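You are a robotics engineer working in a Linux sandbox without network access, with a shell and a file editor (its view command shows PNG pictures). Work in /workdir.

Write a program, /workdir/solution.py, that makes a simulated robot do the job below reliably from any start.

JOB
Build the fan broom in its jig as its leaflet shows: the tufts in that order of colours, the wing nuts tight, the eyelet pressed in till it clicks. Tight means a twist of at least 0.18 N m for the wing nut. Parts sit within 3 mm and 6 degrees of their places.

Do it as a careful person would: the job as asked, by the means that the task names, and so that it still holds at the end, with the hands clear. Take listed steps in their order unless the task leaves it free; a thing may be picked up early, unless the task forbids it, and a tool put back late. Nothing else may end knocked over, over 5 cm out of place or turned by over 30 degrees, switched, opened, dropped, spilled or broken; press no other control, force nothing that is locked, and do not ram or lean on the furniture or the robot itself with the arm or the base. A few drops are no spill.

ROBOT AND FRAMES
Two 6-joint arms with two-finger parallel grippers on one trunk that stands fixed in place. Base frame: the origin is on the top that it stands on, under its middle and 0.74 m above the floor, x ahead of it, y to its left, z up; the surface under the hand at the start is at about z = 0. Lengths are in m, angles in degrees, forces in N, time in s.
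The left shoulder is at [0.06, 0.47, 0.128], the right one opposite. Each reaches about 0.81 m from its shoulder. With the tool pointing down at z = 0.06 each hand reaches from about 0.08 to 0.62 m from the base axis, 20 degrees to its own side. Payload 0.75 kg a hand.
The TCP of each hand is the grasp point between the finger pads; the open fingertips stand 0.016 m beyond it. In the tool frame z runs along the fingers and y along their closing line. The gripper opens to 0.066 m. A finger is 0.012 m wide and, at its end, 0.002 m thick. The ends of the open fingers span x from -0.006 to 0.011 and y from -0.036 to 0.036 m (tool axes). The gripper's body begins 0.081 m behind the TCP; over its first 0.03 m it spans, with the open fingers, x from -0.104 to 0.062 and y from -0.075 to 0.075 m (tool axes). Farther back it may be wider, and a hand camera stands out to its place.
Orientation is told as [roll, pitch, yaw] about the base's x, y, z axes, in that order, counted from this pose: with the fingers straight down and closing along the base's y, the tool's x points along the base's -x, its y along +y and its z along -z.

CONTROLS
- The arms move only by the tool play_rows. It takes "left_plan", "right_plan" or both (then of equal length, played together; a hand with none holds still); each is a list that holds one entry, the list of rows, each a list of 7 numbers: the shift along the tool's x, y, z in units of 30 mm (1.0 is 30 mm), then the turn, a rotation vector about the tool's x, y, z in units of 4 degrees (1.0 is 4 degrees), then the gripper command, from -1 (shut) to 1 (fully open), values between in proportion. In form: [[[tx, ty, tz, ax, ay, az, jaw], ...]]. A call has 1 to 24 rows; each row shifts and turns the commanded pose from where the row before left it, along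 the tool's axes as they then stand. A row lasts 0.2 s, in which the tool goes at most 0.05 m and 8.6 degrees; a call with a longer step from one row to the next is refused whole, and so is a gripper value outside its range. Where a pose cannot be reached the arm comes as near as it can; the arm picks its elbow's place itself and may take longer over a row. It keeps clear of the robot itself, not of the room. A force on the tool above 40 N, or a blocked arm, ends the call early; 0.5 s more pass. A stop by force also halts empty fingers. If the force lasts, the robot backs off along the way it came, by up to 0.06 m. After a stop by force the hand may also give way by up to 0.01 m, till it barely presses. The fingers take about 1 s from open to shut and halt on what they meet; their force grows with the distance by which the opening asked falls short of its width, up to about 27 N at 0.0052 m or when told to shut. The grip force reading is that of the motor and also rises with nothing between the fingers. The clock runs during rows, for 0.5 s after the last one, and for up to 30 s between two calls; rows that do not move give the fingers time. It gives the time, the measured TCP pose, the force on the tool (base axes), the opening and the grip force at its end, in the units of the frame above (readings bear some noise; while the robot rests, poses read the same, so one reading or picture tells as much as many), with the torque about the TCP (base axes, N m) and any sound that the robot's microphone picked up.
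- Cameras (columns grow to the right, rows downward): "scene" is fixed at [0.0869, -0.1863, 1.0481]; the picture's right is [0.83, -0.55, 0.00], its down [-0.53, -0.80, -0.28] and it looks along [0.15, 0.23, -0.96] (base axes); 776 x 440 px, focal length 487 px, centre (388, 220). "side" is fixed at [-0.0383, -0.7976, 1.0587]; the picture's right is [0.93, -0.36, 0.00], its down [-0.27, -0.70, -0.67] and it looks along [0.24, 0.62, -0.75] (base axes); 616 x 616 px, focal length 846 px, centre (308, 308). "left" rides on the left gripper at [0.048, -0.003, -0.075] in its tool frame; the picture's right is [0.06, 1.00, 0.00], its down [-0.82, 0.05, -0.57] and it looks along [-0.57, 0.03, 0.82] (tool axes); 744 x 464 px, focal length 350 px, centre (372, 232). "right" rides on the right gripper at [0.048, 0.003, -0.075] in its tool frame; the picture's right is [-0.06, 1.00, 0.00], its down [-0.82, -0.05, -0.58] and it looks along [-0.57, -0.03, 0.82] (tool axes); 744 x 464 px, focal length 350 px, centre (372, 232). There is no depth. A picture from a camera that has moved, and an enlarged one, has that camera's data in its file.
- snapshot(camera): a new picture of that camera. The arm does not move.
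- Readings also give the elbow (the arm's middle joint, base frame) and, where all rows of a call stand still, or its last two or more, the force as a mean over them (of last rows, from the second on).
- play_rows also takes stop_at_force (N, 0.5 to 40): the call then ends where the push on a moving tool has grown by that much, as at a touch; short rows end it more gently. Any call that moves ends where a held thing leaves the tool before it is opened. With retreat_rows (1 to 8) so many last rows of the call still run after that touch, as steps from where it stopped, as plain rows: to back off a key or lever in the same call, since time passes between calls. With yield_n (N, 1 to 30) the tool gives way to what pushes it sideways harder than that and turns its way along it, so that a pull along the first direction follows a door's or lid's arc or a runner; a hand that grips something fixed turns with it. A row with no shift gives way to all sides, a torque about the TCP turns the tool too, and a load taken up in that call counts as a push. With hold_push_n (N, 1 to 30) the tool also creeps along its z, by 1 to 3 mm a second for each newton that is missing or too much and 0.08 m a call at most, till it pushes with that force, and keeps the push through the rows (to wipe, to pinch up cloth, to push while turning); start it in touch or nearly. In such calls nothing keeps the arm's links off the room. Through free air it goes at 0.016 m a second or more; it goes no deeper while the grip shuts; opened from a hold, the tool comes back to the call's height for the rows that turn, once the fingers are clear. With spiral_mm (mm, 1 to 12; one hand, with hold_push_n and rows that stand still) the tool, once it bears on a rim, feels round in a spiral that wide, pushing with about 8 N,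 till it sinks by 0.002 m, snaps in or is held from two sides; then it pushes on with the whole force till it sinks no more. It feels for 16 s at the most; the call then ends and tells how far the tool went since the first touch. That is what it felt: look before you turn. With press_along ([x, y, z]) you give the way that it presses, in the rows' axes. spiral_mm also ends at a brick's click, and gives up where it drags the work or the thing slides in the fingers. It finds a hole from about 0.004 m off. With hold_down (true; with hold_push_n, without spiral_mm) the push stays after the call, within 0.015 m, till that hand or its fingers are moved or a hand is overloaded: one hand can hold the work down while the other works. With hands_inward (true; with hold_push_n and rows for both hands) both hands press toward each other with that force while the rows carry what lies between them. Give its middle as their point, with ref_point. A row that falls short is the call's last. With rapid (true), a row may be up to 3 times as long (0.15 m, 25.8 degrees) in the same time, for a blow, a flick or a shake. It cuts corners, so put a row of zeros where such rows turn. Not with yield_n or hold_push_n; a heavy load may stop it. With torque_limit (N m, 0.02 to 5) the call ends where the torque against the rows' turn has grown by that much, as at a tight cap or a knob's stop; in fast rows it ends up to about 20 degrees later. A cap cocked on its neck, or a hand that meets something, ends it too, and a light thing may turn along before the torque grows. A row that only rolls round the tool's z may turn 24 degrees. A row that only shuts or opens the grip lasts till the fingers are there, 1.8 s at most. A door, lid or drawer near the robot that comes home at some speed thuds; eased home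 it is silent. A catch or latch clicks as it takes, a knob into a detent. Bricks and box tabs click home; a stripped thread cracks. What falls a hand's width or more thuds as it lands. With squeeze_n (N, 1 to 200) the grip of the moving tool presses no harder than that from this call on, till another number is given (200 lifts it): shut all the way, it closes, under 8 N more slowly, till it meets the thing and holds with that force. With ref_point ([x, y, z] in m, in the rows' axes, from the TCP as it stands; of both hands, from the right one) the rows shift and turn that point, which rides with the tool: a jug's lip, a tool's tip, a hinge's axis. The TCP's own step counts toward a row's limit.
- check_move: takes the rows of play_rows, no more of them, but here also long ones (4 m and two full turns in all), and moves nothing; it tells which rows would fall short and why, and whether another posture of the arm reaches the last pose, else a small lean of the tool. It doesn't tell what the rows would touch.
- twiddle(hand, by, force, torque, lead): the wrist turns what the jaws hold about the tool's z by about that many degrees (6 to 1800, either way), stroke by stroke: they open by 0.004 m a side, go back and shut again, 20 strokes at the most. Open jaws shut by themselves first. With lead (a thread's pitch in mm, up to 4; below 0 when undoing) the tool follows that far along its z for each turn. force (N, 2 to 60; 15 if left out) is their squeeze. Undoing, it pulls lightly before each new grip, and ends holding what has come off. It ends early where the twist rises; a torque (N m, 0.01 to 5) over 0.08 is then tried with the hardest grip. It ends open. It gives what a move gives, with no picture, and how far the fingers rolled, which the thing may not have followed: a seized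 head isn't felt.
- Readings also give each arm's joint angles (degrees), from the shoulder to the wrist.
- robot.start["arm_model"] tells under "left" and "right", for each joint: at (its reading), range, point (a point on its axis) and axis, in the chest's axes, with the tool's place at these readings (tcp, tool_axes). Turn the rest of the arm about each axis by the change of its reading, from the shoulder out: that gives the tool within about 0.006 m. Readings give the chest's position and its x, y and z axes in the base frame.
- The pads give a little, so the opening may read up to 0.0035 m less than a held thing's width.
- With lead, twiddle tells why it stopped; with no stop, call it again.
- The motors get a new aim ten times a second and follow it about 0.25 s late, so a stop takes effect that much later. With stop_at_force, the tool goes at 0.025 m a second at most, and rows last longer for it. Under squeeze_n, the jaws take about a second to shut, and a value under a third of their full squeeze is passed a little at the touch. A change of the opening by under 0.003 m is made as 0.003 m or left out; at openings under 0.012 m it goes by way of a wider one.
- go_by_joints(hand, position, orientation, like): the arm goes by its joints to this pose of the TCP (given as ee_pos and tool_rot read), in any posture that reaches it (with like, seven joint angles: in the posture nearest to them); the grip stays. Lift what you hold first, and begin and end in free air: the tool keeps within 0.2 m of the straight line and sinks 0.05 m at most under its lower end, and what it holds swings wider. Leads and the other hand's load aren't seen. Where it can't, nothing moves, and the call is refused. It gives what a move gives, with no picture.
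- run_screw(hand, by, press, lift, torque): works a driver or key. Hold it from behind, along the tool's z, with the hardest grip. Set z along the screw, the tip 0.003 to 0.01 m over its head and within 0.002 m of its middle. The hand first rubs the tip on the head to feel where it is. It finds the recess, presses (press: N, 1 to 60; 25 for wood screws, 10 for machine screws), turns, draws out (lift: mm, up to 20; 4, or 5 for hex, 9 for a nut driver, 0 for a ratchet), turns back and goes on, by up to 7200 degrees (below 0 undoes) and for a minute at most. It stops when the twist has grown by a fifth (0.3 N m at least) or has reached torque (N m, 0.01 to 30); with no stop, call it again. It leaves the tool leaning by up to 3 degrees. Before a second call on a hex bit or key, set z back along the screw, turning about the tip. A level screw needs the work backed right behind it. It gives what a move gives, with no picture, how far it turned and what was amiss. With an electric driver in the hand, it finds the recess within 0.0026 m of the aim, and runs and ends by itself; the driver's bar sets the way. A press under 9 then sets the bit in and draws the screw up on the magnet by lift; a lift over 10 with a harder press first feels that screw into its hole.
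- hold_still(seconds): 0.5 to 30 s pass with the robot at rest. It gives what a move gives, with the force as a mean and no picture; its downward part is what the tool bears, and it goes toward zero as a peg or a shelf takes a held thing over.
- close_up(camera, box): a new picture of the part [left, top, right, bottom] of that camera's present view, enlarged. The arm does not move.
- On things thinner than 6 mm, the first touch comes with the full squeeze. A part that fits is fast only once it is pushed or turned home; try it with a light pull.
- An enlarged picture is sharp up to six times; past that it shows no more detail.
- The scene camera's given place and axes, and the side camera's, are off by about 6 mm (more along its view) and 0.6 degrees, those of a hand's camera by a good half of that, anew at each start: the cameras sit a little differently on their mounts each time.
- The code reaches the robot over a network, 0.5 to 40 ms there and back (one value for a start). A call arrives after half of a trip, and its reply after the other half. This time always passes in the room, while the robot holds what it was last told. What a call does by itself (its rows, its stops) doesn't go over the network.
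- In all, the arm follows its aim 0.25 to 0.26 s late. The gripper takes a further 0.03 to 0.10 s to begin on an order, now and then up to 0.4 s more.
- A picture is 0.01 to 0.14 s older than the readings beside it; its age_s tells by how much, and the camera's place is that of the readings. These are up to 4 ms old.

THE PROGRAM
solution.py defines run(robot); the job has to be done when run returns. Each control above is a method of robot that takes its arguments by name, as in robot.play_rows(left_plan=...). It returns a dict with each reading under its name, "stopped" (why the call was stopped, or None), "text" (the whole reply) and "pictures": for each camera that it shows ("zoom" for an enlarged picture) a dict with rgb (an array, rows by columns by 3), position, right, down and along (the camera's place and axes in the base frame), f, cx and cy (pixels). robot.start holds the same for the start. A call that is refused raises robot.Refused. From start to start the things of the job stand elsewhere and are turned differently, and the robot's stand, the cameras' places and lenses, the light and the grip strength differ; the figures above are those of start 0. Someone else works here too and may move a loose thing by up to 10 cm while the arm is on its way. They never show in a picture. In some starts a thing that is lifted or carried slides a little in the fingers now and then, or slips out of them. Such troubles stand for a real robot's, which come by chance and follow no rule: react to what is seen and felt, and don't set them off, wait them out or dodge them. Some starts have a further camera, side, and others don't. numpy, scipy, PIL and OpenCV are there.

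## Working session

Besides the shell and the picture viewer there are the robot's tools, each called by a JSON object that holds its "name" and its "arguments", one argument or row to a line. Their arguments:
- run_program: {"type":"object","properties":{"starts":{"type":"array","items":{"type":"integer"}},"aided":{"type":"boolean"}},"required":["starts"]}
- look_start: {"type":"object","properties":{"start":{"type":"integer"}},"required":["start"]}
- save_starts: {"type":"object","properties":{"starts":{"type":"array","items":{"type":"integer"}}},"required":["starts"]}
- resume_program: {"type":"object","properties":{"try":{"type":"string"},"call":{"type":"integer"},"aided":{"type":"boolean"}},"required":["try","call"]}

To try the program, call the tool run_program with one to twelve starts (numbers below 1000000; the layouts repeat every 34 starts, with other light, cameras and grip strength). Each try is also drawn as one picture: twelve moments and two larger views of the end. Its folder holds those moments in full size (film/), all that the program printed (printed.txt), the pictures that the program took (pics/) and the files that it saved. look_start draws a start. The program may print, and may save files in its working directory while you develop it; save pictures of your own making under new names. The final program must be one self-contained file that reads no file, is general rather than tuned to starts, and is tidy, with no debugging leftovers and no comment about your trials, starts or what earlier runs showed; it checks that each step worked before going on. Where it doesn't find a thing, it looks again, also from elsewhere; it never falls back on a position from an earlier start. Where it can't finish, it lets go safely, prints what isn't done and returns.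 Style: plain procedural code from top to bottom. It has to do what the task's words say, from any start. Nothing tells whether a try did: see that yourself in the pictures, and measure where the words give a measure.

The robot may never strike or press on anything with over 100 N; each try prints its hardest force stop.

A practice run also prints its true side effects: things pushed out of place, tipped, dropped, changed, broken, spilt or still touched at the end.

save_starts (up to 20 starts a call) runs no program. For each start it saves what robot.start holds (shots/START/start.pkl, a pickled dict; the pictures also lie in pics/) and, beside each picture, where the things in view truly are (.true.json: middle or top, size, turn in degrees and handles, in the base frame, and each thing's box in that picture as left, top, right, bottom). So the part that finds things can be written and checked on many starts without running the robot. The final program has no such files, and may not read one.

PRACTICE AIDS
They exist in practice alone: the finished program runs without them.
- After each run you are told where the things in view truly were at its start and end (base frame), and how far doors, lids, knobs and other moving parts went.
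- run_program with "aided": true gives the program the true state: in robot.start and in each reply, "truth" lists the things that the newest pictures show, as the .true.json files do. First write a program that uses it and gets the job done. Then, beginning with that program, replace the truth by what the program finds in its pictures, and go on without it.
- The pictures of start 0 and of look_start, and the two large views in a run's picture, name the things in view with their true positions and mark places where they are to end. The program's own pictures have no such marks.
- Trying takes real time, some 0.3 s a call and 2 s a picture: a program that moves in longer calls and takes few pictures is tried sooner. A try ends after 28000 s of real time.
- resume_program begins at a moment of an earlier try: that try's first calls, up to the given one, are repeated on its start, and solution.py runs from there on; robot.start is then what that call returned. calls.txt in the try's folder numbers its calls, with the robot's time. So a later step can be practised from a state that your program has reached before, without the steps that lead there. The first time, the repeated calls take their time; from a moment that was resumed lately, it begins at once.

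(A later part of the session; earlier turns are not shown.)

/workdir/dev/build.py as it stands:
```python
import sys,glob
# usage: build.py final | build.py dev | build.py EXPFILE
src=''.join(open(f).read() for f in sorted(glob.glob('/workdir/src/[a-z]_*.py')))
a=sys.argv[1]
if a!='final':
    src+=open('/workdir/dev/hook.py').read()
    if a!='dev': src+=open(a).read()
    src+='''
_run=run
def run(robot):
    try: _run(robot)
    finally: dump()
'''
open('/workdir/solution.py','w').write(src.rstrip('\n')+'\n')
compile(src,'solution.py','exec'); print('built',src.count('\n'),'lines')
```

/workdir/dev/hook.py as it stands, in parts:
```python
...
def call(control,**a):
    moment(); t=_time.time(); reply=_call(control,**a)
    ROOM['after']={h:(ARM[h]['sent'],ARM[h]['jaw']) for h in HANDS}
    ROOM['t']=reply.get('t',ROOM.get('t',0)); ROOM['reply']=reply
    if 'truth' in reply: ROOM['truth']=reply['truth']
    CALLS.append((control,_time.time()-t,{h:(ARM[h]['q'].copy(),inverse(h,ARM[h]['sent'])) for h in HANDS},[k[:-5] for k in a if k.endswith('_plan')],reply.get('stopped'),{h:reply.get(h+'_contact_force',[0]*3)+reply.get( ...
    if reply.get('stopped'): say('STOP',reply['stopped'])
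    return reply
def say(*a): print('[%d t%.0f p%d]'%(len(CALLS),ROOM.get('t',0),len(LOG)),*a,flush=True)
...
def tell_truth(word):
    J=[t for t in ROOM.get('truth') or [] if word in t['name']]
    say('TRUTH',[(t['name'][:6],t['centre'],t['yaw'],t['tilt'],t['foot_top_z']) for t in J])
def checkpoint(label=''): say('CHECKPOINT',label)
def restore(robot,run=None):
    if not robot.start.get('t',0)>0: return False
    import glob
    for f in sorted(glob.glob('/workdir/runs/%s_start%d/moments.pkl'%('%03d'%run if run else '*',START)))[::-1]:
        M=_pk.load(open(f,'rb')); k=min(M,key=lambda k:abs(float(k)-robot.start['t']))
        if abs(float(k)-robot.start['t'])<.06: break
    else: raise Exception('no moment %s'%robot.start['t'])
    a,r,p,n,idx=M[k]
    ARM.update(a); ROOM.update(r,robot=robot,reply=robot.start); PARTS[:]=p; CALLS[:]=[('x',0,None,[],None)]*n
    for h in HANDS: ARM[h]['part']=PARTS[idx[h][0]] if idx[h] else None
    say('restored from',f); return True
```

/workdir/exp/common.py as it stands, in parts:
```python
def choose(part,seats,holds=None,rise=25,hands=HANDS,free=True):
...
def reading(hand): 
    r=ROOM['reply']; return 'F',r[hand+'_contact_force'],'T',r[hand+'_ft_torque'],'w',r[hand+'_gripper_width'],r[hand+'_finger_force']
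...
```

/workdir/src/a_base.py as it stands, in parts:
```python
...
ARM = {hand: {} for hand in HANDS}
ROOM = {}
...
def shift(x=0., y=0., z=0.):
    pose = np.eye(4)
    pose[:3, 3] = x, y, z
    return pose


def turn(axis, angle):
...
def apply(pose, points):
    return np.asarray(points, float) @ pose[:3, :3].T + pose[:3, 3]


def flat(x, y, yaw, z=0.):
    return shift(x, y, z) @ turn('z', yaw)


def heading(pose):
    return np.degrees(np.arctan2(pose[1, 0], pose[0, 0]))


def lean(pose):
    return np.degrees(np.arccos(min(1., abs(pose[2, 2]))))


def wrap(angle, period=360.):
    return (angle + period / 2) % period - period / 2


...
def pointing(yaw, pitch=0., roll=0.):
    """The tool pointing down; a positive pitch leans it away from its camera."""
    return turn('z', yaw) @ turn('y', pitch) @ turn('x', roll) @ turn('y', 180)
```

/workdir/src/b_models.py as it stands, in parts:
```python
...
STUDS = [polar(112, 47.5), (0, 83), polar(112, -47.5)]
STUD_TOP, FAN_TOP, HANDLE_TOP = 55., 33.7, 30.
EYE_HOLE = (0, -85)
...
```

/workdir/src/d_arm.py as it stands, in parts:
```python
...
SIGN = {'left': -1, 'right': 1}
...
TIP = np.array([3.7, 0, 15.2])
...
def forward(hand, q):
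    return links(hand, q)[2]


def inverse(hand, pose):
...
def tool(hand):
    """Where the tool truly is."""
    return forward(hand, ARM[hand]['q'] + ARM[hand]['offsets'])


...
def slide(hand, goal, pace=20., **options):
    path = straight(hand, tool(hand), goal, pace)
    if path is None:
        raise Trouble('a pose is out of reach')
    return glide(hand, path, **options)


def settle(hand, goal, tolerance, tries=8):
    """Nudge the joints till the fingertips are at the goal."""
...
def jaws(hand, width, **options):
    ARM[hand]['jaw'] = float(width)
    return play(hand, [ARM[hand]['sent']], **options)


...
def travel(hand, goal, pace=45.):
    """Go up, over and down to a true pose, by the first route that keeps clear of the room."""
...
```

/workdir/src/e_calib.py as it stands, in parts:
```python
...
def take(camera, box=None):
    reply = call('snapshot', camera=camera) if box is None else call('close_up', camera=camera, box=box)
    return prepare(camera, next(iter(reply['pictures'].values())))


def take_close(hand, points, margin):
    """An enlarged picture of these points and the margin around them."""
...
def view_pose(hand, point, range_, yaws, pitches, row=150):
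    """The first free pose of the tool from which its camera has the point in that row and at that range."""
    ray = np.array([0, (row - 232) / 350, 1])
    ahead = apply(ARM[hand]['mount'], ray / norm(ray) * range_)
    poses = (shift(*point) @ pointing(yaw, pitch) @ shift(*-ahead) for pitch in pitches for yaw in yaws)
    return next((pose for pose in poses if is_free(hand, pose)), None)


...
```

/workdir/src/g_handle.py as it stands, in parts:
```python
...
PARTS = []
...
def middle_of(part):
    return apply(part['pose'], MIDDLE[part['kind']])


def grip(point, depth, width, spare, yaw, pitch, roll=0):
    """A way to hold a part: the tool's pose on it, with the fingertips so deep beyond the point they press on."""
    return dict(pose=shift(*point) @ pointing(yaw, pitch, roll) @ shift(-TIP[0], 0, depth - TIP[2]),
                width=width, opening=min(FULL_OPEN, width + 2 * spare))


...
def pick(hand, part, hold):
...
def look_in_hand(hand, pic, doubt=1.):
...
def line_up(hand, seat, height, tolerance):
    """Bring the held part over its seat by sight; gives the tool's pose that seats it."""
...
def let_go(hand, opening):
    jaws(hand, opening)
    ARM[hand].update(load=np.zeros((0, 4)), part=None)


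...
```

```bash
cd /workdir; python3 - <<'E'
common=open('exp/common.py').read()
open('exp/n3.py','w').write(common+'''
def run(robot):
    restore(robot,20)
    part=[p for p in PARTS if p['kind']=='nut' and lean(p['pose'])<20][0]; seat=shift(*STUDS[2],STUD_TOP)
    holds=[grip((0,0,5),2.5,13.5,8,yaw,0) for yaw in (0,180)]
    _,hand,hold,s=choose(part,[ROOM['jig']@seat@turn('z',a) for a in range(0,360,30)],holds)
    pick(hand,part,hold); look_in_hand(hand,take(hand))
    travel(hand,shift(z=10)@s@inv(ARM[hand]['held']))
    goal=line_up(hand,seat,2,.6); ROOM['goal']=goal; checkpoint('lined up')
    for h in (0,-2,-4,-6):
        slide(hand,shift(z=h)@goal,2.5); say('desc',h,apply(tool(hand),TIP)-apply(goal,TIP),*reading(hand)); take(hand); tell_truth('nut')
    say(ROOM['truth'][-3:])
''')
E
sed -i "s/    say('TRUTH',\[(t\['name'\]\[:6\]/    h=ROOM.get('near'); J=[t for t in J if h is None or norm(np.array(t['centre'][:2])*1000-h)<40]\n    say('TRUTH',[(t['name'][:6]/" dev/hook.py; sed -i "s/    restore(robot,20)/    restore(robot,20); ROOM['near']=np.array([252,-64.])/" exp/n3.py
python3 dev/build.py exp/n3.py
```

```text
built 1202 lines
```

{"name": "resume_program", "arguments": {
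  "try": "runs/020_start11",
  "call": 123,
  "aided": true
}}

```text
start 11: the program ran to its end; ended at 193 s after 33 calls; force stops 0; side effects: br nut1 is still touched; picture: runs/021_start11/film.png
truly, at the start (base frame, m): green bound tuft middle [0.284, 0.243, 0.007], turned -90.0 degrees; red bound tuft middle [0.392, 0.189, 0.007], turned 132.0 degrees; yellow bound tuft middle [0.171, 0.286, 0.007], turned -92.0 degrees; blue bound tuft middle [0.057, 0.175, 0.007], turned 54.0 degrees; yellow bound tuft middle [0.578, 0.338, 0.007], turned 6.0 degrees; red bound tuft middle [0.226, 0.267, 0.007], turned -89.0 degrees; green bound tuft middle [0.187, -0.144, 0.007], turned 93.0 degrees; clamp bar middle [0.271, -0.377, 0.005], turned 177.0 degrees; washer middle [0.46, -0.205, 0.013], turned -90.0 degrees; washer middle [0.463, -0.249, 0.013], turned -93.0 degrees; washer middle [0.462, -0.3, 0.013], turned -94.0 degrees; wing nut middle [0.209, 0.089, 0.007], turned 138.0 degrees; wing nut middle [0.366, -0.279, 0.007], turned 173.0 degrees; wing nut middle [0.12, -0.267, 0.007], turned -101.0 degrees; hanging eyelet middle [0.401, -0.428, 0.011], turned -120.0 degrees; broom stock middle [0.335, -0.125, 0.033], turned -90.0 degrees
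truly, at the end (base frame, m): green bound tuft middle [0.284, 0.243, 0.007], turned -90.0 degrees; red bound tuft middle [0.392, 0.189, 0.007], turned 132.0 degrees; yellow bound tuft middle [0.171, 0.286, 0.007], turned -92.0 degrees; blue bound tuft middle [0.057, 0.175, 0.007], turned 54.0 degrees; yellow bound tuft middle [0.578, 0.338, 0.007], turned 6.0 degrees; red bound tuft middle [0.226, 0.267, 0.007], turned -89.0 degrees; green bound tuft middle [0.187, -0.144, 0.007], turned 93.0 degrees; clamp bar middle [0.334, -0.054, 0.038], turned -90.0 degrees; washer middle [0.348, -0.06, 0.044], turned 169.0 degrees; washer middle [0.463, -0.249, 0.013], turned -93.0 degrees; washer middle [0.462, -0.3, 0.013], turned -94.0 degrees; wing nut middle [0.209, 0.089, 0.007], turned 138.0 degrees; wing nut middle [0.252, -0.064, 0.061], turned -120.0 degrees; wing nut middle [0.12, -0.267, 0.007], turned -101.0 degrees; hanging eyelet middle [0.401, -0.428, 0.011], turned -120.0 degrees; broom stock middle [0.335, -0.124, 0.033], turned -90.0 degrees
[123 t166 p0] restored from /workdir/runs/020_start11/moments.pkl
[123 t166 p0] choose nut (np.float64(1.073880854904429), 'right') (np.float64(0.06669794336080798), np.float64(0.0))
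[125 t170 p1] look nut 0.64 91 [-0.43  0.83  0.52  1.88  0.38 -0.3 ]
[128 t171 p2] look nut 0.70 90 [-0.07 -0.08 -0.09 -1.44  0.32  0.24]
[129 t173 p2] down [ 1.61 -1.6   1.89]
[137 t179 p2] settled [ 0.67 -0.01  0.52]
[138 t180 p2] shut 12.9 33.1 [-0.2  -0.27 -0.36]
[140 t181 p3] in hand 0.88 80 [-0.06 -0.1   0.38 -0.48 -0.06  0.02] sp [0.25 0.09 0.42 0.45 0.41 0.26]
[142 t186 p4] in hand 0.84 77 [ 0.07  0.05 -0.01 -0.29  0.18  0.07] sp [0.27 0.1  0.46 0.5  0.46 0.28]
[142 t186 p4] jig 0.70 210 [-0.33  0.93 -0.03 -0.16 -0.16  0.03] sp [0.07 0.08 0.16 0.05 0.06 0.05]
[142 t186 p4] miss [ 0.01 -1.34  8.5  -0.63 -0.11 -0.  ]
[148 t190 p5] in hand 0.80 77 [ 0.05  0.02 -0.06 -0.21  0.17  0.03] sp [0.28 0.09 0.46 0.48 0.48 0.28]
[148 t190 p5] jig 0.70 212 [-0.34  1.21 -0.53 -0.11 -0.23  0.02] sp [0.07 0.07 0.15 0.05 0.06 0.05]
[148 t190 p5] miss [-0.    0.08  1.09 -0.25 -0.08 -0.  ]
[148 t190 p5] CHECKPOINT lined up
[149 t191 p5] desc 0 [ 0.44 -0.21 -0.03] F [1.9, 2.2, 3.3] T [-0.23, 0.19, -0.04] w 0.0129 33.2
[150 t191 p6] TRUTH [('wing n', [0.253, -0.063, 0.064], -120.0, 2, [0.054, 0.075])]
[151 t192 p6] desc -2 [-0.16  0.47 -2.61] F [1.3, 0.4, 3.2] T [-0.19, 0.09, -0.02] w 0.0129 33.2
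[152 t192 p7] TRUTH [('wing n', [0.252, -0.063, 0.061], -120.0, 1, [0.051, 0.072])]
[153 t192 p7] desc -4 [ 0.07  0.01 -2.92] F [3.0, 6.7, -0.7] T [-0.16, 0.07, 0.06] w 0.0129 33.3
[154 t192 p8] TRUTH [('wing n', [0.252, -0.064, 0.061], -120.0, 0, [0.051, 0.071])]
[155 t193 p8] desc -6 [ 0.07  0.01 -2.92] F [-0.7, -1.7, 10.9] T [-0.38, 0.12, 0.03] w 0.0129 32.9
[156 t193 p9] TRUTH [('wing n', [0.252, -0.064, 0.061], -120.0, 0, [0.051, 0.071])]
[156 t193 p9] [{'name': 'wing nut', 'centre': [0.12, -0.267, 0.007], 'size': [0.036, 0.014, 0.02], 'yaw': -101.0, 'tilt': 90, 'foot_top_z': [0.0, 0.014]}, {'name': 'hanging eyelet', 'centre': [0.401, -0.428, 0.011], 'size': [0.023, 0.023, 0.021], 'yaw': -120.0, 'tilt': 0, 'foot_top_z': [0.0, 0.021]}, {'name': 'broom stock', 'centre': [0.335, -0.124, 0.033], 'size': [0.23, 0.21, 0.043], 'yaw': -90.0, 'tilt': 0, 'foot_top_z': [0.012, 0.055]}]
[156 t193 p9] real 186 s, in calls 30 s
```

```bash
cd /workdir; python3 - <<'E'
common=open('exp/common.py').read()
common+='''
def roll(hand,angle,step=20,**o):
    n=int(np.ceil(abs(angle)/step)); arm=ARM[hand]; q5=arm['q'][5]
    r=call('play_rows',**{hand+'_plan':[[[0,0,0,0,0,angle/n/4,arm['jaw']/33-1]]*n]},**o)
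    arm['sent']=forward(hand,arm['q']) if r['stopped'] else arm['sent']@turn('z',angle)
    say('roll',angle,'went %.1f'%(SIGN[hand]*(arm['q'][5]-q5)),*reading(hand),[l for l in r['text'].split('\\n') if 'sound' in l or 'hear' in l]); return r
def nut_z(hand,part):
    take(hand); tell_truth('nut')
'''
open('exp/common.py','w').write(common)
open('exp/n4.py','w').write(common+'''
def run(robot):
    restore(robot,21); hand='right'; part=ARM[hand]['part']; goal=ROOM['goal']
    part['pose']=tool(hand)@ARM[hand]['held']
    let_go(hand,22); take(hand); tell_truth('nut')
    axis=goal@ARM[hand]['held']; say('q',ARM[hand]['q'])
    at=lambda z,yaw: shift(*axis[:2,3],z+TIP[2])@pointing(yaw)
    y0=heading(tool(hand)@turn('y',180))
    slide(hand,at(80,y0),8); take(hand); tell_truth('nut')
    for k in range(4):
        back=-160-ARM[hand]['q'][5]; roll(hand,back,24)
        y=heading(tool(hand)@turn('y',180)); settle(hand,at(80,y),1,3)
        take(hand); tell_truth('nut'); t=[t for t in ROOM['truth'] if 'nut' in t['name'] and norm(np.array(t['centre'][:2])*1000-ROOM['near'])<40][0]
        d=wrap(t['yaw']-y,180); d=d if d<10 else d-180
        roll(hand,-d,24); y+=d
        slide(hand,at(53,y),5); say('down',apply(tool(hand),[0,0,TIP[2]])-(*axis[:2,3],53),ARM[hand]['q'])
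        roll(hand,165-ARM[hand]['q'][5],20,torque_limit=.15); take(hand); tell_truth('nut')
        y=heading(tool(hand)@turn('y',180))
        slide(hand,at(80,y),8)
''')
E
python3 dev/build.py exp/n4.py
```

```text
built 1217 lines
```

{"name": "resume_program", "arguments": {
  "try": "runs/021_start11",
  "call": 154,
  "aided": true
}}

```text
start 11: the program ran to its end; ended at 244 s after 41 calls; force stops 0; side effects: none; picture: runs/022_start11/film.png
truly, at the start (base frame, m): green bound tuft middle [0.284, 0.243, 0.007], turned -90.0 degrees; red bound tuft middle [0.392, 0.189, 0.007], turned 132.0 degrees; yellow bound tuft middle [0.171, 0.286, 0.007], turned -92.0 degrees; blue bound tuft middle [0.057, 0.175, 0.007], turned 54.0 degrees; yellow bound tuft middle [0.578, 0.338, 0.007], turned 6.0 degrees; red bound tuft middle [0.226, 0.267, 0.007], turned -89.0 degrees; green bound tuft middle [0.187, -0.144, 0.007], turned 93.0 degrees; clamp bar middle [0.271, -0.377, 0.005], turned 177.0 degrees; washer middle [0.46, -0.205, 0.013], turned -90.0 degrees; washer middle [0.463, -0.249, 0.013], turned -93.0 degrees; washer middle [0.462, -0.3, 0.013], turned -94.0 degrees; wing nut middle [0.209, 0.089, 0.007], turned 138.0 degrees; wing nut middle [0.366, -0.279, 0.007], turned 173.0 degrees; wing nut middle [0.12, -0.267, 0.007], turned -101.0 degrees; hanging eyelet middle [0.401, -0.428, 0.011], turned -120.0 degrees; broom stock middle [0.335, -0.125, 0.033], turned -90.0 degrees
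truly, at the end (base frame, m): green bound tuft middle [0.284, 0.243, 0.007], turned -90.0 degrees; red bound tuft middle [0.392, 0.189, 0.007], turned 132.0 degrees; yellow bound tuft middle [0.171, 0.286, 0.007], turned -92.0 degrees; blue bound tuft middle [0.057, 0.175, 0.007], turned 54.0 degrees; yellow bound tuft middle [0.578, 0.338, 0.007], turned 6.0 degrees; red bound tuft middle [0.226, 0.267, 0.007], turned -89.0 degrees; green bound tuft middle [0.187, -0.144, 0.007], turned 93.0 degrees; clamp bar middle [0.335, -0.053, 0.038], turned -90.0 degrees; washer middle [0.348, -0.06, 0.044], turned 168.0 degrees; washer middle [0.463, -0.249, 0.013], turned -93.0 degrees; washer middle [0.462, -0.3, 0.013], turned -94.0 degrees; wing nut middle [0.209, 0.089, 0.007], turned 138.0 degrees; wing nut middle [0.253, -0.063, 0.059], turned -53.0 degrees; wing nut middle [0.12, -0.267, 0.007], turned -101.0 degrees; hanging eyelet middle [0.401, -0.428, 0.011], turned -120.0 degrees; broom stock middle [0.335, -0.124, 0.033], turned -90.0 degrees
 p1] TRUTH [('wing n', [0.252, -0.063, 0.061], -120.0, 0, [0.051, 0.071])]
[156 t193 p1] q [65.83 23.61 87.96 -2.83 68.38  8.08]
[158 t195 p2] TRUTH [('wing n', [0.252, -0.063, 0.061], -120.0, 0, [0.051, 0.071])]
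[159 t197 p2] roll -166.88305151722685 went -166.6 F [0.0, 3.2, -4.3] T [0.18, -0.15, 0.06] w 0.0218 0.1 []
[161 t198 p3] TRUTH [('wing n', [0.252, -0.063, 0.061], -120.0, 0, [0.051, 0.071])]
[162 t200 p3] roll 167.245372429283 went 166.9 F [-2.5, -5.2, 0.5] T [0.2, -0.13, 0.01] w 0.0218 0.0 []
[163 t201 p3] down [ 0.94  1.1  -0.59] [65.29 23.49 88.34 -1.58 68.54  7.17]
[164 t203 p3] roll 157.82972698327634 went 157.7 F [1.6, 3.3, 2.4] T [-0.2, 0.13, -0.02] w 0.0218 0.6 []
[165 t203 p4] TRUTH [('wing n', [0.253, -0.062, 0.061], 127.0, 0, [0.051, 0.071])]
[167 t208 p4] roll -325.10106311199746 went -324.8 F [4.4, 8.1, -1.4] T [-0.18, 0.09, -0.02] w 0.0218 0.1 []
[171 t210 p5] TRUTH [('wing n', [0.253, -0.062, 0.061], 127.0, 0, [0.051, 0.071])]
[172 t212 p5] roll 100.23838743804333 went 100.1 F [3.0, 5.7, -2.2] T [0.22, -0.01, -0.02] w 0.0218 0.0 []
[173 t214 p5] down [0.46 0.46 0.32] [ 65.29  23.13  88.75  -1.54  68.25 -59.64]
[174 t217 p5] roll 224.64239784355232 went 224.2 F [-2.4, -4.7, 0.2] T [0.15, -0.15, 0.04] w 0.0222 0.7 []
[175 t217 p6] TRUTH [('wing n', [0.252, -0.063, 0.06], -51.0, 0, [0.05, 0.07])]
[177 t221 p6] roll -324.59051567315714 went -324.6 F [2.8, 7.0, -2.4] T [-0.06, -0.03, 0.01] w 0.0218 0.0 []
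[180 t223 p7] TRUTH [('wing n', [0.253, -0.062, 0.06], -52.0, 0, [0.05, 0.07])]
[181 t224 p7] roll 99.54362128272743 went 99.5 F [2.0, 3.0, 0.3] T [0.03, 0.04, -0.04] w 0.0218 0.1 []
[182 t226 p7] down [0.05 0.85 0.32] [ 65.34  23.2   88.64  -1.48  68.36 -60.71]
[183 t229 p7] roll 225.71489658434862 went 225.2 F [0.7, 0.7, 3.2] T [-0.16, 0.01, 0.06] w 0.0218 0.5 []
[184 t229 p8] TRUTH [('wing n', [0.253, -0.062, 0.06], 129.0, 0, [0.05, 0.07])]
[186 t234 p8] roll -324.6529410714998 went -324.7 F [2.8, 6.2, -1.6] T [-0.09, -0.01, -0.02] w 0.0218 0.0 []
[190 t236 p9] TRUTH [('wing n', [0.253, -0.062, 0.06], 128.0, 0, [0.05, 0.07])]
[191 t238 p9] roll 99.74230106047946 went 99.3 F [2.1, 3.9, 0.3] T [0.12, -0.12, 0.0] w 0.0218 0.1 []
[192 t240 p9] down [1.43 1.04 0.32] [ 65.17  23.39  88.32  -1.43  68.56 -60.91]
[193 t242 p9] roll 225.90869899983107 went 225.8 F [-1.8, -5.4, -0.6] T [0.19, -0.14, 0.04] w 0.0222 0.5 []
[194 t242 p10] TRUTH [('wing n', [0.252, -0.063, 0.059], -52.0, 0, [0.049, 0.069])]
[195 t244 p10] real 97 s, in calls 71 s
```

```bash
cd /workdir; python3 - <<'E'
common=open('exp/common.py').read()
open('exp/n5.py','w').write(common+'''
def run(robot):
    restore(robot,22); hand='right'; arm=ARM[hand]
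    say(arm['q'],tool(hand)[:3,3])
    for k in range(14):
        roll(hand,-12); jaws(hand,46); roll(hand,-180,24); jaws(hand,22)
        r=roll(hand,192,20,torque_limit=.08); take(hand); tell_truth('nut')
        if r['stopped']: break
    checkpoint('seated')
    roll(hand,-12); jaws(hand,46); roll(hand,-180,24); jaws(hand,22)
    for lim in (.1,.15,.2,.25,.3,.4,.5,.6,.8,1.):
        r=roll(hand,60,3,torque_limit=lim); say(lim,'q5',arm['q'][5],r['text'].split('\\n')[-1][:150]); take(hand); tell_truth('nut'); roll(hand,-10)
''')
E
python3 dev/build.py exp/n5.py
```

```text
built 1210 lines
```

{"name": "resume_program", "arguments": {
  "try": "runs/022_start11",
  "call": 194,
  "aided": true
}}

```text
start 11: the program crashed; ended at 242 s after 0 calls; force stops 0; side effects: br nut1 is still touched; picture: runs/023_start11/film.png
truly, at the start (base frame, m): green bound tuft middle [0.284, 0.243, 0.007], turned -90.0 degrees; red bound tuft middle [0.392, 0.189, 0.007], turned 132.0 degrees; yellow bound tuft middle [0.171, 0.286, 0.007], turned -92.0 degrees; blue bound tuft middle [0.057, 0.175, 0.007], turned 54.0 degrees; yellow bound tuft middle [0.578, 0.338, 0.007], turned 6.0 degrees; red bound tuft middle [0.226, 0.267, 0.007], turned -89.0 degrees; green bound tuft middle [0.187, -0.144, 0.007], turned 93.0 degrees; clamp bar middle [0.271, -0.377, 0.005], turned 177.0 degrees; washer middle [0.46, -0.205, 0.013], turned -90.0 degrees; washer middle [0.463, -0.249, 0.013], turned -93.0 degrees; washer middle [0.462, -0.3, 0.013], turned -94.0 degrees; wing nut middle [0.209, 0.089, 0.007], turned 138.0 degrees; wing nut middle [0.366, -0.279, 0.007], turned 173.0 degrees; wing nut middle [0.12, -0.267, 0.007], turned -101.0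 degrees; hanging eyelet middle [0.401, -0.428, 0.011], turned -120.0 degrees; broom stock middle [0.335, -0.125, 0.033], turned -90.0 degrees
truly, at the end (base frame, m): green bound tuft middle [0.284, 0.243, 0.007], turned -90.0 degrees; red bound tuft middle [0.392, 0.189, 0.007], turned 132.0 degrees; yellow bound tuft middle [0.171, 0.286, 0.007], turned -92.0 degrees; blue bound tuft middle [0.057, 0.175, 0.007], turned 54.0 degrees; yellow bound tuft middle [0.578, 0.338, 0.007], turned 6.0 degrees; red bound tuft middle [0.226, 0.267, 0.007], turned -89.0 degrees; green bound tuft middle [0.187, -0.144, 0.007], turned 93.0 degrees; clamp bar middle [0.335, -0.054, 0.038], turned -90.0 degrees; washer middle [0.348, -0.06, 0.044], turned 169.0 degrees; washer middle [0.463, -0.249, 0.013], turned -93.0 degrees; washer middle [0.462, -0.3, 0.013], turned -94.0 degrees; wing nut middle [0.209, 0.089, 0.007], turned 138.0 degrees; wing nut middle [0.252, -0.063, 0.059], turned -52.0 degrees; wing nut middle [0.12, -0.267, 0.007], turned -101.0 degrees; hanging eyelet middle [0.401, -0.428, 0.011], turned -120.0 degrees; broom stock middle [0.335, -0.124, 0.033], turned -90.0 degrees
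[0 t0 p0] real 60 s, in calls 0 s
Traceback (most recent call last):
  File "solution.py", line 1209, in run
    try: _run(robot)
         ~~~~^^^^^^^
  File "solution.py", line 1196, in run
    restore(robot,22); hand='right'; arm=ARM[hand]
    ~~~~~~~^^^^^^^^^^
  File "solution.py", line 1120, in restore
    else: raise Exception('no moment %s'%robot.start['t'])
          ^^^^^^^^^^^^^^^^^^^^^^^^^^^^^^^^^^^^^^^^^^^^^^^^
Exception: no moment 242.5
```

```bash
cd /workdir; sed -i "s/if abs(float(k)-robot.start\['t'\])<.06: break/if abs(float(k)-robot.start['t'])<.45: break/" dev/hook.py; python3 dev/build.py exp/n5.py; tail -3 runs/022_start11/calls.txt | cut -c1-200
```

```text
built 1210 lines
193 242.4 s play_rows
194 242.5 s snapshot
195 243.8 s play_rows
```

{"name": "resume_program", "arguments": {
  "try": "runs/022_start11",
  "call": 194,
  "aided": true
}}

```text
start 11: the program ran to its end; ended at 409 s after 118 calls; force stops 0; side effects: br nut1 is still touched; picture: runs/024_start11/film.png
truly, at the start (base frame, m): green bound tuft middle [0.284, 0.243, 0.007], turned -90.0 degrees; red bound tuft middle [0.392, 0.189, 0.007], turned 132.0 degrees; yellow bound tuft middle [0.171, 0.286, 0.007], turned -92.0 degrees; blue bound tuft middle [0.057, 0.175, 0.007], turned 54.0 degrees; yellow bound tuft middle [0.578, 0.338, 0.007], turned 6.0 degrees; red bound tuft middle [0.226, 0.267, 0.007], turned -89.0 degrees; green bound tuft middle [0.187, -0.144, 0.007], turned 93.0 degrees; clamp bar middle [0.271, -0.377, 0.005], turned 177.0 degrees; washer middle [0.46, -0.205, 0.013], turned -90.0 degrees; washer middle [0.463, -0.249, 0.013], turned -93.0 degrees; washer middle [0.462, -0.3, 0.013], turned -94.0 degrees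; wing nut middle [0.209, 0.089, 0.007], turned 138.0 degrees; wing nut middle [0.366, -0.279, 0.007], turned 173.0 degrees; wing nut middle [0.12, -0.267, 0.007], turned -101.0 degrees; hanging eyelet middle [0.401, -0.428, 0.011], turned -120.0 degrees; broom stock middle [0.335, -0.125, 0.033], turned -90.0 degrees
truly, at the end (base frame, m): green bound tuft middle [0.284, 0.243, 0.007], turned -90.0 degrees; red bound tuft middle [0.392, 0.189, 0.007], turned 132.0 degrees; yellow bound tuft middle [0.171, 0.286, 0.007], turned -92.0 degrees; blue bound tuft middle [0.057, 0.175, 0.007], turned 54.0 degrees; yellow bound tuft middle [0.578, 0.338, 0.007], turned 6.0 degrees; red bound tuft middle [0.226, 0.267, 0.007], turned -89.0 degrees; green bound tuft middle [0.187, -0.144, 0.007], turned 93.0 degrees; clamp bar middle [0.333, -0.056, 0.043], turned -90.0 degrees; washer middle [0.345, -0.063, 0.049], turned 170.0 degrees; washer middle [0.463, -0.249, 0.013], turned -93.0 degrees; washer middle [0.462, -0.3, 0.013], turned -94.0 degrees; wing nut middle [0.209, 0.089, 0.007], turned 138.0 degrees; wing nut middle [0.25, -0.066, 0.054], turned -51.0 degrees; wing nut middle [0.12, -0.267, 0.007], turned -101.0 degrees; hanging eyelet middle [0.401, -0.428, 0.011], turned -120.0 degrees; broom stock middle [0.334, -0.126, 0.037], turned -89.0 degrees
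0.4, -1.0] T [0.07, 0.08, 0.06] w 0.0226 2.9 []
[298 t389 p19] 0.4 q5 -44.87752024104335 stopped in row 7 (right hand): the torque grew by the amount asked; the commanded pose is now the measured one
[299 t389 p20] TRUTH [('wing n', [0.252, -0.065, 0.053], -18.0, 0, [0.043, 0.063])]
[300 t390 p20] STOP stopped in row 1 (right hand): the held thing left the tool; the commanded pose is now the measured one
[300 t390 p20] roll -10 went -9.4 F [0.1, 1.8, 0.6] T [-0.03, 0.12, -0.06] w 0.0218 0.0 []
[301 t392 p20] STOP stopped in row 7 (right hand): the torque grew by the amount asked; the commanded pose is now the measured one
[301 t392 p20] roll 60 went 14.4 F [0.5, -0.3, -1.1] T [0.01, 0.05, 0.11] w 0.023 3.3 []
[301 t392 p20] 0.5 q5 -39.89133341421818 stopped in row 7 (right hand): the torque grew by the amount asked; the commanded pose is now the measured one
[302 t392 p21] TRUTH [('wing n', [0.253, -0.064, 0.053], -22.0, 0, [0.043, 0.063])]
[303 t393 p21] STOP stopped in row 1 (right hand): the held thing left the tool; the commanded pose is now the measured one
[303 t393 p21] roll -10 went -9.5 F [0.6, 1.1, 0.3] T [-0.01, 0.05, -0.03] w 0.0218 0.0 []
[304 t396 p21] STOP stopped in row 13 (right hand): the torque grew by the amount asked; the commanded pose is now the measured one
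[304 t396 p21] roll 60 went 27.0 F [0.7, 0.8, -1.2] T [-0.16, 0.17, 0.06] w 0.0234 3.3 []
[304 t396 p21] 0.6 q5 -22.428845648351015 stopped in row 13 (right hand): the torque grew by the amount asked; the commanded pose is now the measured one
[305 t396 p22] TRUTH [('wing n', [0.252, -0.065, 0.053], -35.0, 0, [0.043, 0.063])]
[306 t397 p22] roll -10 went -9.5 F [0.1, 2.1, -0.1] T [-0.06, 0.1, 0.0] w 0.0222 0.0 []
[307 t403 p22] roll 60 went 57.9 F [7.1, 7.5, -4.9] T [0.37, -0.07, 0.28] w 0.0211 0.0 []
[307 t403 p22] 0.8 q5 25.954821803721806 chest axes: [[1.0, 0.0, 0.0], [0.0, 1.0, 0.0], [0.0, 0.0, 1.0]]
[308 t403 p23] TRUTH [('wing n', [0.251, -0.066, 0.053], -47.0, 2, [0.043, 0.063])]
[309 t403 p23] roll -10 went -6.7 F [4.9, 9.2, -4.0] T [0.25, -0.19, -0.26] w 0.0222 2.0 []
[310 t408 p23] roll 60 went 57.5 F [14.2, 11.7, 3.7] T [0.1, -0.08, 0.17] w 0.0207 0.2 []
[310 t408 p23] 1.0 q5 76.75434974422588 chest axes: [[1.0, 0.0, 0.0], [0.0, 1.0, 0.0], [0.0, 0.0, 1.0]]
[311 t408 p24] TRUTH [('wing n', [0.25, -0.066, 0.053], -51.0, 3, [0.043, 0.064])]
[312 t409 p24] roll -10 went -8.7 F [11.4, 8.5, 0.4] T [-0.09, 0.04, 0.03] w 0.0199 0.1 []
[312 t409 p24] real 329 s, in calls 329 s
```

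```bash
cd /workdir; grep -v "STOP\|roll -1" runs/024_start11/printed.txt | cut -c1-150 | sed -e "s/TRUTH \[('wing n',//" | head -70
```

```text
[194 t242 p0] restored from /workdir/runs/022_start11/moments.pkl
[194 t242 p0] [ 65.33  23.38  89.1   -1.48  67.97 164.88] [252.33 -63.58  64.82]
[199 t251 p0] roll 192 went 191.7 F [0.0, 1.1, 0.7] T [-0.24, 0.12, 0.04] w 0.0218 0.7 []
[200 t251 p1]  [0.252, -0.063, 0.059], 128.0, 0, [0.049, 0.069])]
[205 t260 p1] roll 192 went 191.4 F [0.0, -1.3, 1.5] T [0.04, 0.04, 0.09] w 0.0222 0.8 []
[206 t260 p2]  [0.252, -0.063, 0.058], -52.0, 0, [0.048, 0.068])]
[211 t268 p2] roll 192 went 191.4 F [0.7, 3.2, 1.6] T [-0.22, 0.14, 0.03] w 0.0222 0.5 []
[212 t268 p3]  [0.252, -0.063, 0.058], 128.0, 0, [0.048, 0.068])]
[217 t277 p3] roll 192 went 191.7 F [-2.1, -3.3, -0.7] T [0.0, -0.04, 0.04] w 0.0222 1.1 []
[218 t277 p4]  [0.252, -0.064, 0.057], -52.0, 0, [0.047, 0.067])]
[223 t287 p4] roll 192 went 191.4 F [-1.3, 0.4, 0.8] T [-0.27, 0.1, 0.05] w 0.0222 0.8 []
[224 t287 p5]  [0.252, -0.064, 0.057], 128.0, 0, [0.047, 0.067])]
[229 t297 p5] roll 192 went 191.8 F [2.5, 5.2, 2.4] T [-0.22, 0.15, 0.03] w 0.0218 0.7 []
[230 t297 p6]  [0.252, -0.063, 0.056], -52.0, 0, [0.046, 0.066])]
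[235 t305 p6] roll 192 went 191.6 F [0.8, 2.7, 0.5] T [-0.23, 0.07, 0.08] w 0.0222 0.7 []
[236 t305 p7]  [0.252, -0.064, 0.056], 128.0, 0, [0.046, 0.066])]
[241 t314 p7] roll 192 went 191.6 F [-2.4, -4.4, -1.9] T [0.23, -0.03, 0.01] w 0.0218 0.5 []
[242 t314 p8]  [0.252, -0.064, 0.055], -51.0, 0, [0.045, 0.065])]
[247 t323 p8] roll 192 went 191.3 F [-0.5, 3.1, -0.5] T [-0.03, 0.02, 0.04] w 0.0222 0.5 []
[248 t323 p9]  [0.252, -0.063, 0.055], 129.0, 0, [0.045, 0.065])]
[253 t331 p9] roll 192 went 191.6 F [-0.8, -2.4, -0.5] T [0.21, -0.03, 0.03] w 0.0222 0.8 []
[254 t331 p10]  [0.252, -0.063, 0.054], -51.0, 0, [0.044, 0.064])]
[259 t340 p10] roll 192 went 191.5 F [-0.2, 0.6, -0.3] T [-0.19, 0.12, 0.05] w 0.0222 0.4 []
[260 t340 p11]  [0.252, -0.064, 0.054], 129.0, 0, [0.044, 0.064])]
[265 t348 p11] roll 192 went 191.1 F [-0.3, -1.3, 0.1] T [-0.13, 0.05, 0.02] w 0.0222 1.3 []
[266 t348 p12]  [0.252, -0.064, 0.053], -50.0, 0, [0.043, 0.063])]
[271 t358 p12] roll 192 went 191.3 F [-1.3, -3.2, -1.5] T [-0.01, -0.09, 0.03] w 0.0222 0.9 []
[272 t358 p13]  [0.252, -0.063, 0.053], 130.0, 0, [0.043, 0.063])]
[277 t367 p13] roll 192 went 135.2 F [0.6, 0.4, -0.3] T [0.15, 0.01, -0.03] w 0.0218 0.1 []
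[278 t367 p14]  [0.253, -0.063, 0.053], -6.0, 0, [0.043, 0.063])]
[278 t367 p14] CHECKPOINT seated
[283 t374 p14] roll 60 went 25.6 F [0.0, 0.7, 0.1] T [-0.15, 0.17, 0.04] w 0.0226 2.1 []
[283 t374 p14] 0.1 q5 -58.0065265110683 stopped in row 11 (right hand): the torque grew by the amount asked; the commanded pose is now the measured on
[284 t374 p15]  [0.251, -0.066, 0.053], -6.0, 0, [0.043, 0.063])]
[286 t377 p15] roll 60 went 11.3 F [0.3, 0.9, -1.0] T [-0.06, 0.14, 0.04] w 0.0222 1.2 []
[286 t377 p15] 0.15 q5 -56.44024931992262 stopped in row 6 (right hand): the torque grew by the amount asked; the commanded pose is now the measured o
[287 t377 p16]  [0.252, -0.065, 0.053], -8.0, 0, [0.043, 0.063])]
[289 t380 p16] roll 60 went 11.9 F [0.3, -0.4, 0.5] T [-0.04, 0.04, 0.0] w 0.0222 2.0 []
[289 t380 p16] 0.2 q5 -54.2778038282308 stopped in row 7 (right hand): the torque grew by the amount asked; the commanded pose is now the measured one
[290 t380 p17]  [0.252, -0.065, 0.053], -10.0, 0, [0.043, 0.063])]
[292 t382 p17] roll 60 went 13.0 F [0.7, 0.5, 0.1] T [0.1, 0.05, 0.0] w 0.0226 2.3 []
[292 t382 p17] 0.25 q5 -51.065945761253424 stopped in row 7 (right hand): the torque grew by the amount asked; the commanded pose is now the measured 
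[293 t382 p18]  [0.252, -0.065, 0.053], -12.0, 0, [0.043, 0.063])]
[295 t385 p18] roll 60 went 12.3 F [-0.4, -0.3, 0.4] T [0.07, 0.06, 0.07] w 0.023 3.7 []
[295 t385 p18] 0.3 q5 -48.548260228949125 stopped in row 6 (right hand): the torque grew by the amount asked; the commanded pose is now the measured o
[296 t385 p19]  [0.252, -0.065, 0.053], -14.0, 0, [0.043, 0.063])]
[298 t389 p19] roll 60 went 13.2 F [-0.2, -0.4, -1.0] T [0.07, 0.08, 0.06] w 0.0226 2.9 []
[298 t389 p19] 0.4 q5 -44.87752024104335 stopped in row 7 (right hand): the torque grew by the amount asked; the commanded pose is now the measured on
[299 t389 p20]  [0.252, -0.065, 0.053], -18.0, 0, [0.043, 0.063])]
[301 t392 p20] roll 60 went 14.4 F [0.5, -0.3, -1.1] T [0.01, 0.05, 0.11] w 0.023 3.3 []
[301 t392 p20] 0.5 q5 -39.89133341421818 stopped in row 7 (right hand): the torque grew by the amount asked; the commanded pose is now the measured on
[302 t392 p21]  [0.253, -0.064, 0.053], -22.0, 0, [0.043, 0.063])]
[304 t396 p21] roll 60 went 27.0 F [0.7, 0.8, -1.2] T [-0.16, 0.17, 0.06] w 0.0234 3.3 []
[304 t396 p21] 0.6 q5 -22.428845648351015 stopped in row 13 (right hand): the torque grew by the amount asked; the commanded pose is now the measured 
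[305 t396 p22]  [0.252, -0.065, 0.053], -35.0, 0, [0.043, 0.063])]
[307 t403 p22] roll 60 went 57.9 F [7.1, 7.5, -4.9] T [0.37, -0.07, 0.28] w 0.0211 0.0 []
[307 t403 p22] 0.8 q5 25.954821803721806 chest axes: [[1.0, 0.0, 0.0], [0.0, 1.0, 0.0], [0.0, 0.0, 1.0]]
[308 t403 p23]  [0.251, -0.066, 0.053], -47.0, 2, [0.043, 0.063])]
[310 t408 p23] roll 60 went 57.5 F [14.2, 11.7, 3.7] T [0.1, -0.08, 0.17] w 0.0207 0.2 []
[310 t408 p23] 1.0 q5 76.75434974422588 chest axes: [[1.0, 0.0, 0.0], [0.0, 1.0, 0.0], [0.0, 0.0, 1.0]]
[311 t408 p24]  [0.25, -0.066, 0.053], -51.0, 3, [0.043, 0.064])]
[312 t409 p24] real 329 s, in calls 329 s
```

```bash
cd /workdir; python3 - <<'E'
common=open('exp/common.py').read()
open('exp/e1.py','w').write(common+'''
def run(robot):
    restore(robot,24); hand='right'; arm=ARM[hand]
    say(arm['q'],tool(hand)[:3,3])
    arm['sent']=forward(hand,arm['q']); jaws(hand,46)
    nut=[p for p in PARTS if p['kind']=='nut' and p['pose'][2,3]>40][0]
    nut['pose']=flat(252.5,-63.5,-6,42.7)
    g=grip((0,0,16),10,36,5,90,0); g['pose']=g['pose']@shift(1)
    goal=min((nut['pose']@turn('z',a)@g['pose'] for a in (0,180)),key=lambda p:abs(inverse(hand,p)[5]))
    slide(hand,goal); settle(hand,goal,1.); jaws(hand,0); say(*reading(hand)); take(hand); tell_truth('nut'); z=tool(hand)[:3,3]
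    for lim in (.2,.3,.4,.5):
        r=roll(hand,60,3,torque_limit=lim); say(lim,tool(hand)[:3,3]-z); take(hand); tell_truth('nut'); ROOM['near']=None; tell_truth('stock'); ROOM['near']=np.array([252,-64.])
        roll(hand,-3)
    jaws(hand,46); slide(hand,shift(z=40)@tool(hand)); ROOM['near']=None
    part=[p for p in PARTS if p['kind']=='eyelet'][0]
    jaws(hand,66)
    for pitch in (35,10):
        pose=view_pose(hand,middle_of(part),110,[0,40,-40,90,-90,140,-140],[pitch],row=170)
        if pose is not None: travel(hand,pose); take_close(hand,apply(part['pose'],part['model']['points']),5)
    seat=shift(*EYE_HOLE,HANDLE_TOP)
    _,hand,hold,s=choose(part,[ROOM['jig']@seat@turn('z',a) for a in range(0,360,30)])
    pick(hand,part,hold); look_in_hand(hand,take(hand))
    travel(hand,shift(z=10)@s@inv(ARM[hand]['held']))
    goal=line_up(hand,seat,2,.6); ROOM['goal']=goal; checkpoint('lined up'); ROOM['near']=np.array([335,-225.])
    for h in (0,-2,-4,-6,-8,-10):
        slide(hand,shift(z=h)@goal,2.5); say('desc',h,apply(tool(hand),TIP)-apply(goal,TIP),*reading(hand)); take(hand); tell_truth('eyelet')
''')
E
python3 dev/build.py exp/e1.py
```

```text
built 1224 lines
```

{"name": "resume_program", "arguments": {
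  "try": "runs/024_start11",
  "call": 278,
  "aided": true
}}

```text
start 11: the program ran to its end; ended at 466 s after 114 calls; force stops 0; side effects: br eyelet is still touched; picture: runs/025_start11/film.png
truly, at the start (base frame, m): green bound tuft middle [0.284, 0.243, 0.007], turned -90.0 degrees; red bound tuft middle [0.392, 0.189, 0.007], turned 132.0 degrees; yellow bound tuft middle [0.171, 0.286, 0.007], turned -92.0 degrees; blue bound tuft middle [0.057, 0.175, 0.007], turned 54.0 degrees; yellow bound tuft middle [0.578, 0.338, 0.007], turned 6.0 degrees; red bound tuft middle [0.226, 0.267, 0.007], turned -89.0 degrees; green bound tuft middle [0.187, -0.144, 0.007], turned 93.0 degrees; clamp bar middle [0.271, -0.377, 0.005], turned 177.0 degrees; washer middle [0.46, -0.205, 0.013], turned -90.0 degrees; washer middle [0.463, -0.249, 0.013], turned -93.0 degrees; washer middle [0.462, -0.3, 0.013], turned -94.0 degrees; wing nut middle [0.209, 0.089, 0.007], turned 138.0 degrees; wing nut middle [0.366, -0.279, 0.007], turned 173.0 degrees; wing nut middle [0.12, -0.267, 0.007], turned -101.0 degrees; hanging eyelet middle [0.401, -0.428, 0.011], turned -120.0 degrees; broom stock middle [0.335, -0.125, 0.033], turned -90.0 degrees
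truly, at the end (base frame, m): green bound tuft middle [0.284, 0.243, 0.007], turned -90.0 degrees; red bound tuft middle [0.392, 0.189, 0.007], turned 132.0 degrees; yellow bound tuft middle [0.171, 0.286, 0.007], turned -92.0 degrees; blue bound tuft middle [0.057, 0.175, 0.007], turned 54.0 degrees; yellow bound tuft middle [0.578, 0.338, 0.007], turned 6.0 degrees; red bound tuft middle [0.226, 0.267, 0.007], turned -89.0 degrees; green bound tuft middle [0.187, -0.144, 0.007], turned 93.0 degrees; clamp bar middle [0.335, -0.054, 0.038], turned -90.0 degrees; washer middle [0.349, -0.061, 0.044], turned 168.0 degrees; washer middle [0.463, -0.249, 0.013], turned -93.0 degrees; washer middle [0.462, -0.3, 0.013], turned -94.0 degrees; wing nut middle [0.209, 0.089, 0.007], turned 138.0 degrees; wing nut middle [0.252, -0.063, 0.053], turned -9.0 degrees; wing nut middle [0.12, -0.267, 0.007], turned -101.0 degrees; hanging eyelet middle [0.336, -0.222, 0.042], turned -150.0 degrees; broom stock middle [0.335, -0.124, 0.033], turned -90.0 degrees
0.12 0.41 0.65 0.85 1.41]
[331 t423 p9] in hand 0.84 83 [-0.51 -0.29  1.02 -1.37 -3.54 -0.02] sp [0.18 0.11 0.37 0.7  0.62 1.39]
[331 t423 p9] jig 0.82 199 [-0.63 -0.05 -0.09  0.08 -0.02 -0.08] sp [0.13 0.13 0.31 0.16 0.08 0.06]
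[331 t423 p9] miss [ 1.88  8.19 13.98  5.09  0.42 -0.02]
[341 t430 p10] in hand 0.91 89 [-0.76 -0.05  1.07 -0.12  2.46 -0.12] sp [0.17 0.1  0.35 0.62 0.59 1.39]
[341 t430 p10] jig 0.84 188 [-0.77  0.16  0.35 -0.1  -0.03 -0.05] sp [0.1  0.1  0.27 0.14 0.08 0.05]
[341 t430 p10] miss [ 0.69  3.08  1.44 -1.45  0.87  0.01]
[351 t437 p11] in hand 0.82 83 [-0.12 -0.02  0.23  0.36  0.43  0.02] sp [0.16 0.09 0.37 0.65 0.54 1.41]
[351 t437 p11] jig 0.83 197 [-0.68 -0.02 -0.23  0.02 -0.06 -0.02] sp [0.11 0.11 0.27 0.13 0.08 0.05]
[351 t437 p11] miss [-0.79  1.33  1.6  -0.27  0.01  0.  ]
[361 t444 p12] in hand 0.88 88 [-0.04  0.01  0.12 -0.17 -0.24  0.11] sp [0.16 0.09 0.36 0.63 0.54 1.4 ]
[361 t444 p12] jig 0.81 198 [-0.68  0.26 -0.2  -0.06 -0.08 -0.04] sp [0.12 0.12 0.29 0.14 0.08 0.05]
[361 t444 p12] miss [-0.02  4.08  5.15  1.37 -0.04  0.  ]
[371 t451 p13] in hand 0.85 84 [ 0.01  0.03 -0.03 -0.07  0.05 -0.  ] sp [0.16 0.09 0.36 0.63 0.55 1.41]
[371 t451 p13] jig 0.81 199 [-0.78  0.09  0.16 -0.04 -0.11  0.01] sp [0.12 0.14 0.3  0.15 0.08 0.06]
[371 t451 p13] miss [ 0.16  2.85  4.94  0.81  0.11 -0.  ]
[380 t458 p13] CHECKPOINT lined up
[381 t459 p13] desc 0 [1.93 2.59 3.77] F [-1.0, -0.8, 1.4] T [-0.14, 0.24, -0.03] w 0.0207 32.6
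[382 t459 p14] TRUTH [('hangin', [0.334, -0.224, 0.05], -150.0, 1, [0.039, 0.06])]
[383 t460 p14] desc -2 [2.26 4.48 2.96] F [4.1, 3.5, 2.1] T [-0.22, 0.15, 0.03] w 0.0207 33.1
[384 t460 p15] TRUTH [('hangin', [0.335, -0.222, 0.049], -150.0, 1, [0.038, 0.06])]
[385 t461 p15] desc -4 [2.16 4.62 2.46] F [1.2, 3.1, 3.6] T [-0.14, 0.21, -0.06] w 0.0207 33.0
[386 t461 p16] TRUTH [('hangin', [0.335, -0.222, 0.048], -150.0, 1, [0.038, 0.059])]
[387 t463 p16] desc -6 [2.57 4.56 0.95] F [1.6, 1.9, 3.5] T [-0.15, 0.2, -0.01] w 0.0207 32.8
[388 t463 p17] TRUTH [('hangin', [0.336, -0.222, 0.047], -150.0, 0, [0.036, 0.057])]
[389 t464 p17] desc -8 [ 2.56  3.6  -2.53] F [-2.4, -2.3, 0.5] T [0.13, -0.15, 0.02] w 0.0207 33.3
[390 t464 p18] TRUTH [('hangin', [0.335, -0.223, 0.043], -150.0, 1, [0.033, 0.054])]
[391 t466 p18] desc -10 [ 2.89  4.77 -3.43] F [-0.8, 0.3, 1.9] T [-0.01, 0.12, -0.01] w 0.0207 33.2
[392 t466 p19] TRUTH [('hangin', [0.336, -0.222, 0.042], -150.0, 1, [0.032, 0.053])]
[392 t466 p19] real 337 s, in calls 137 s
```

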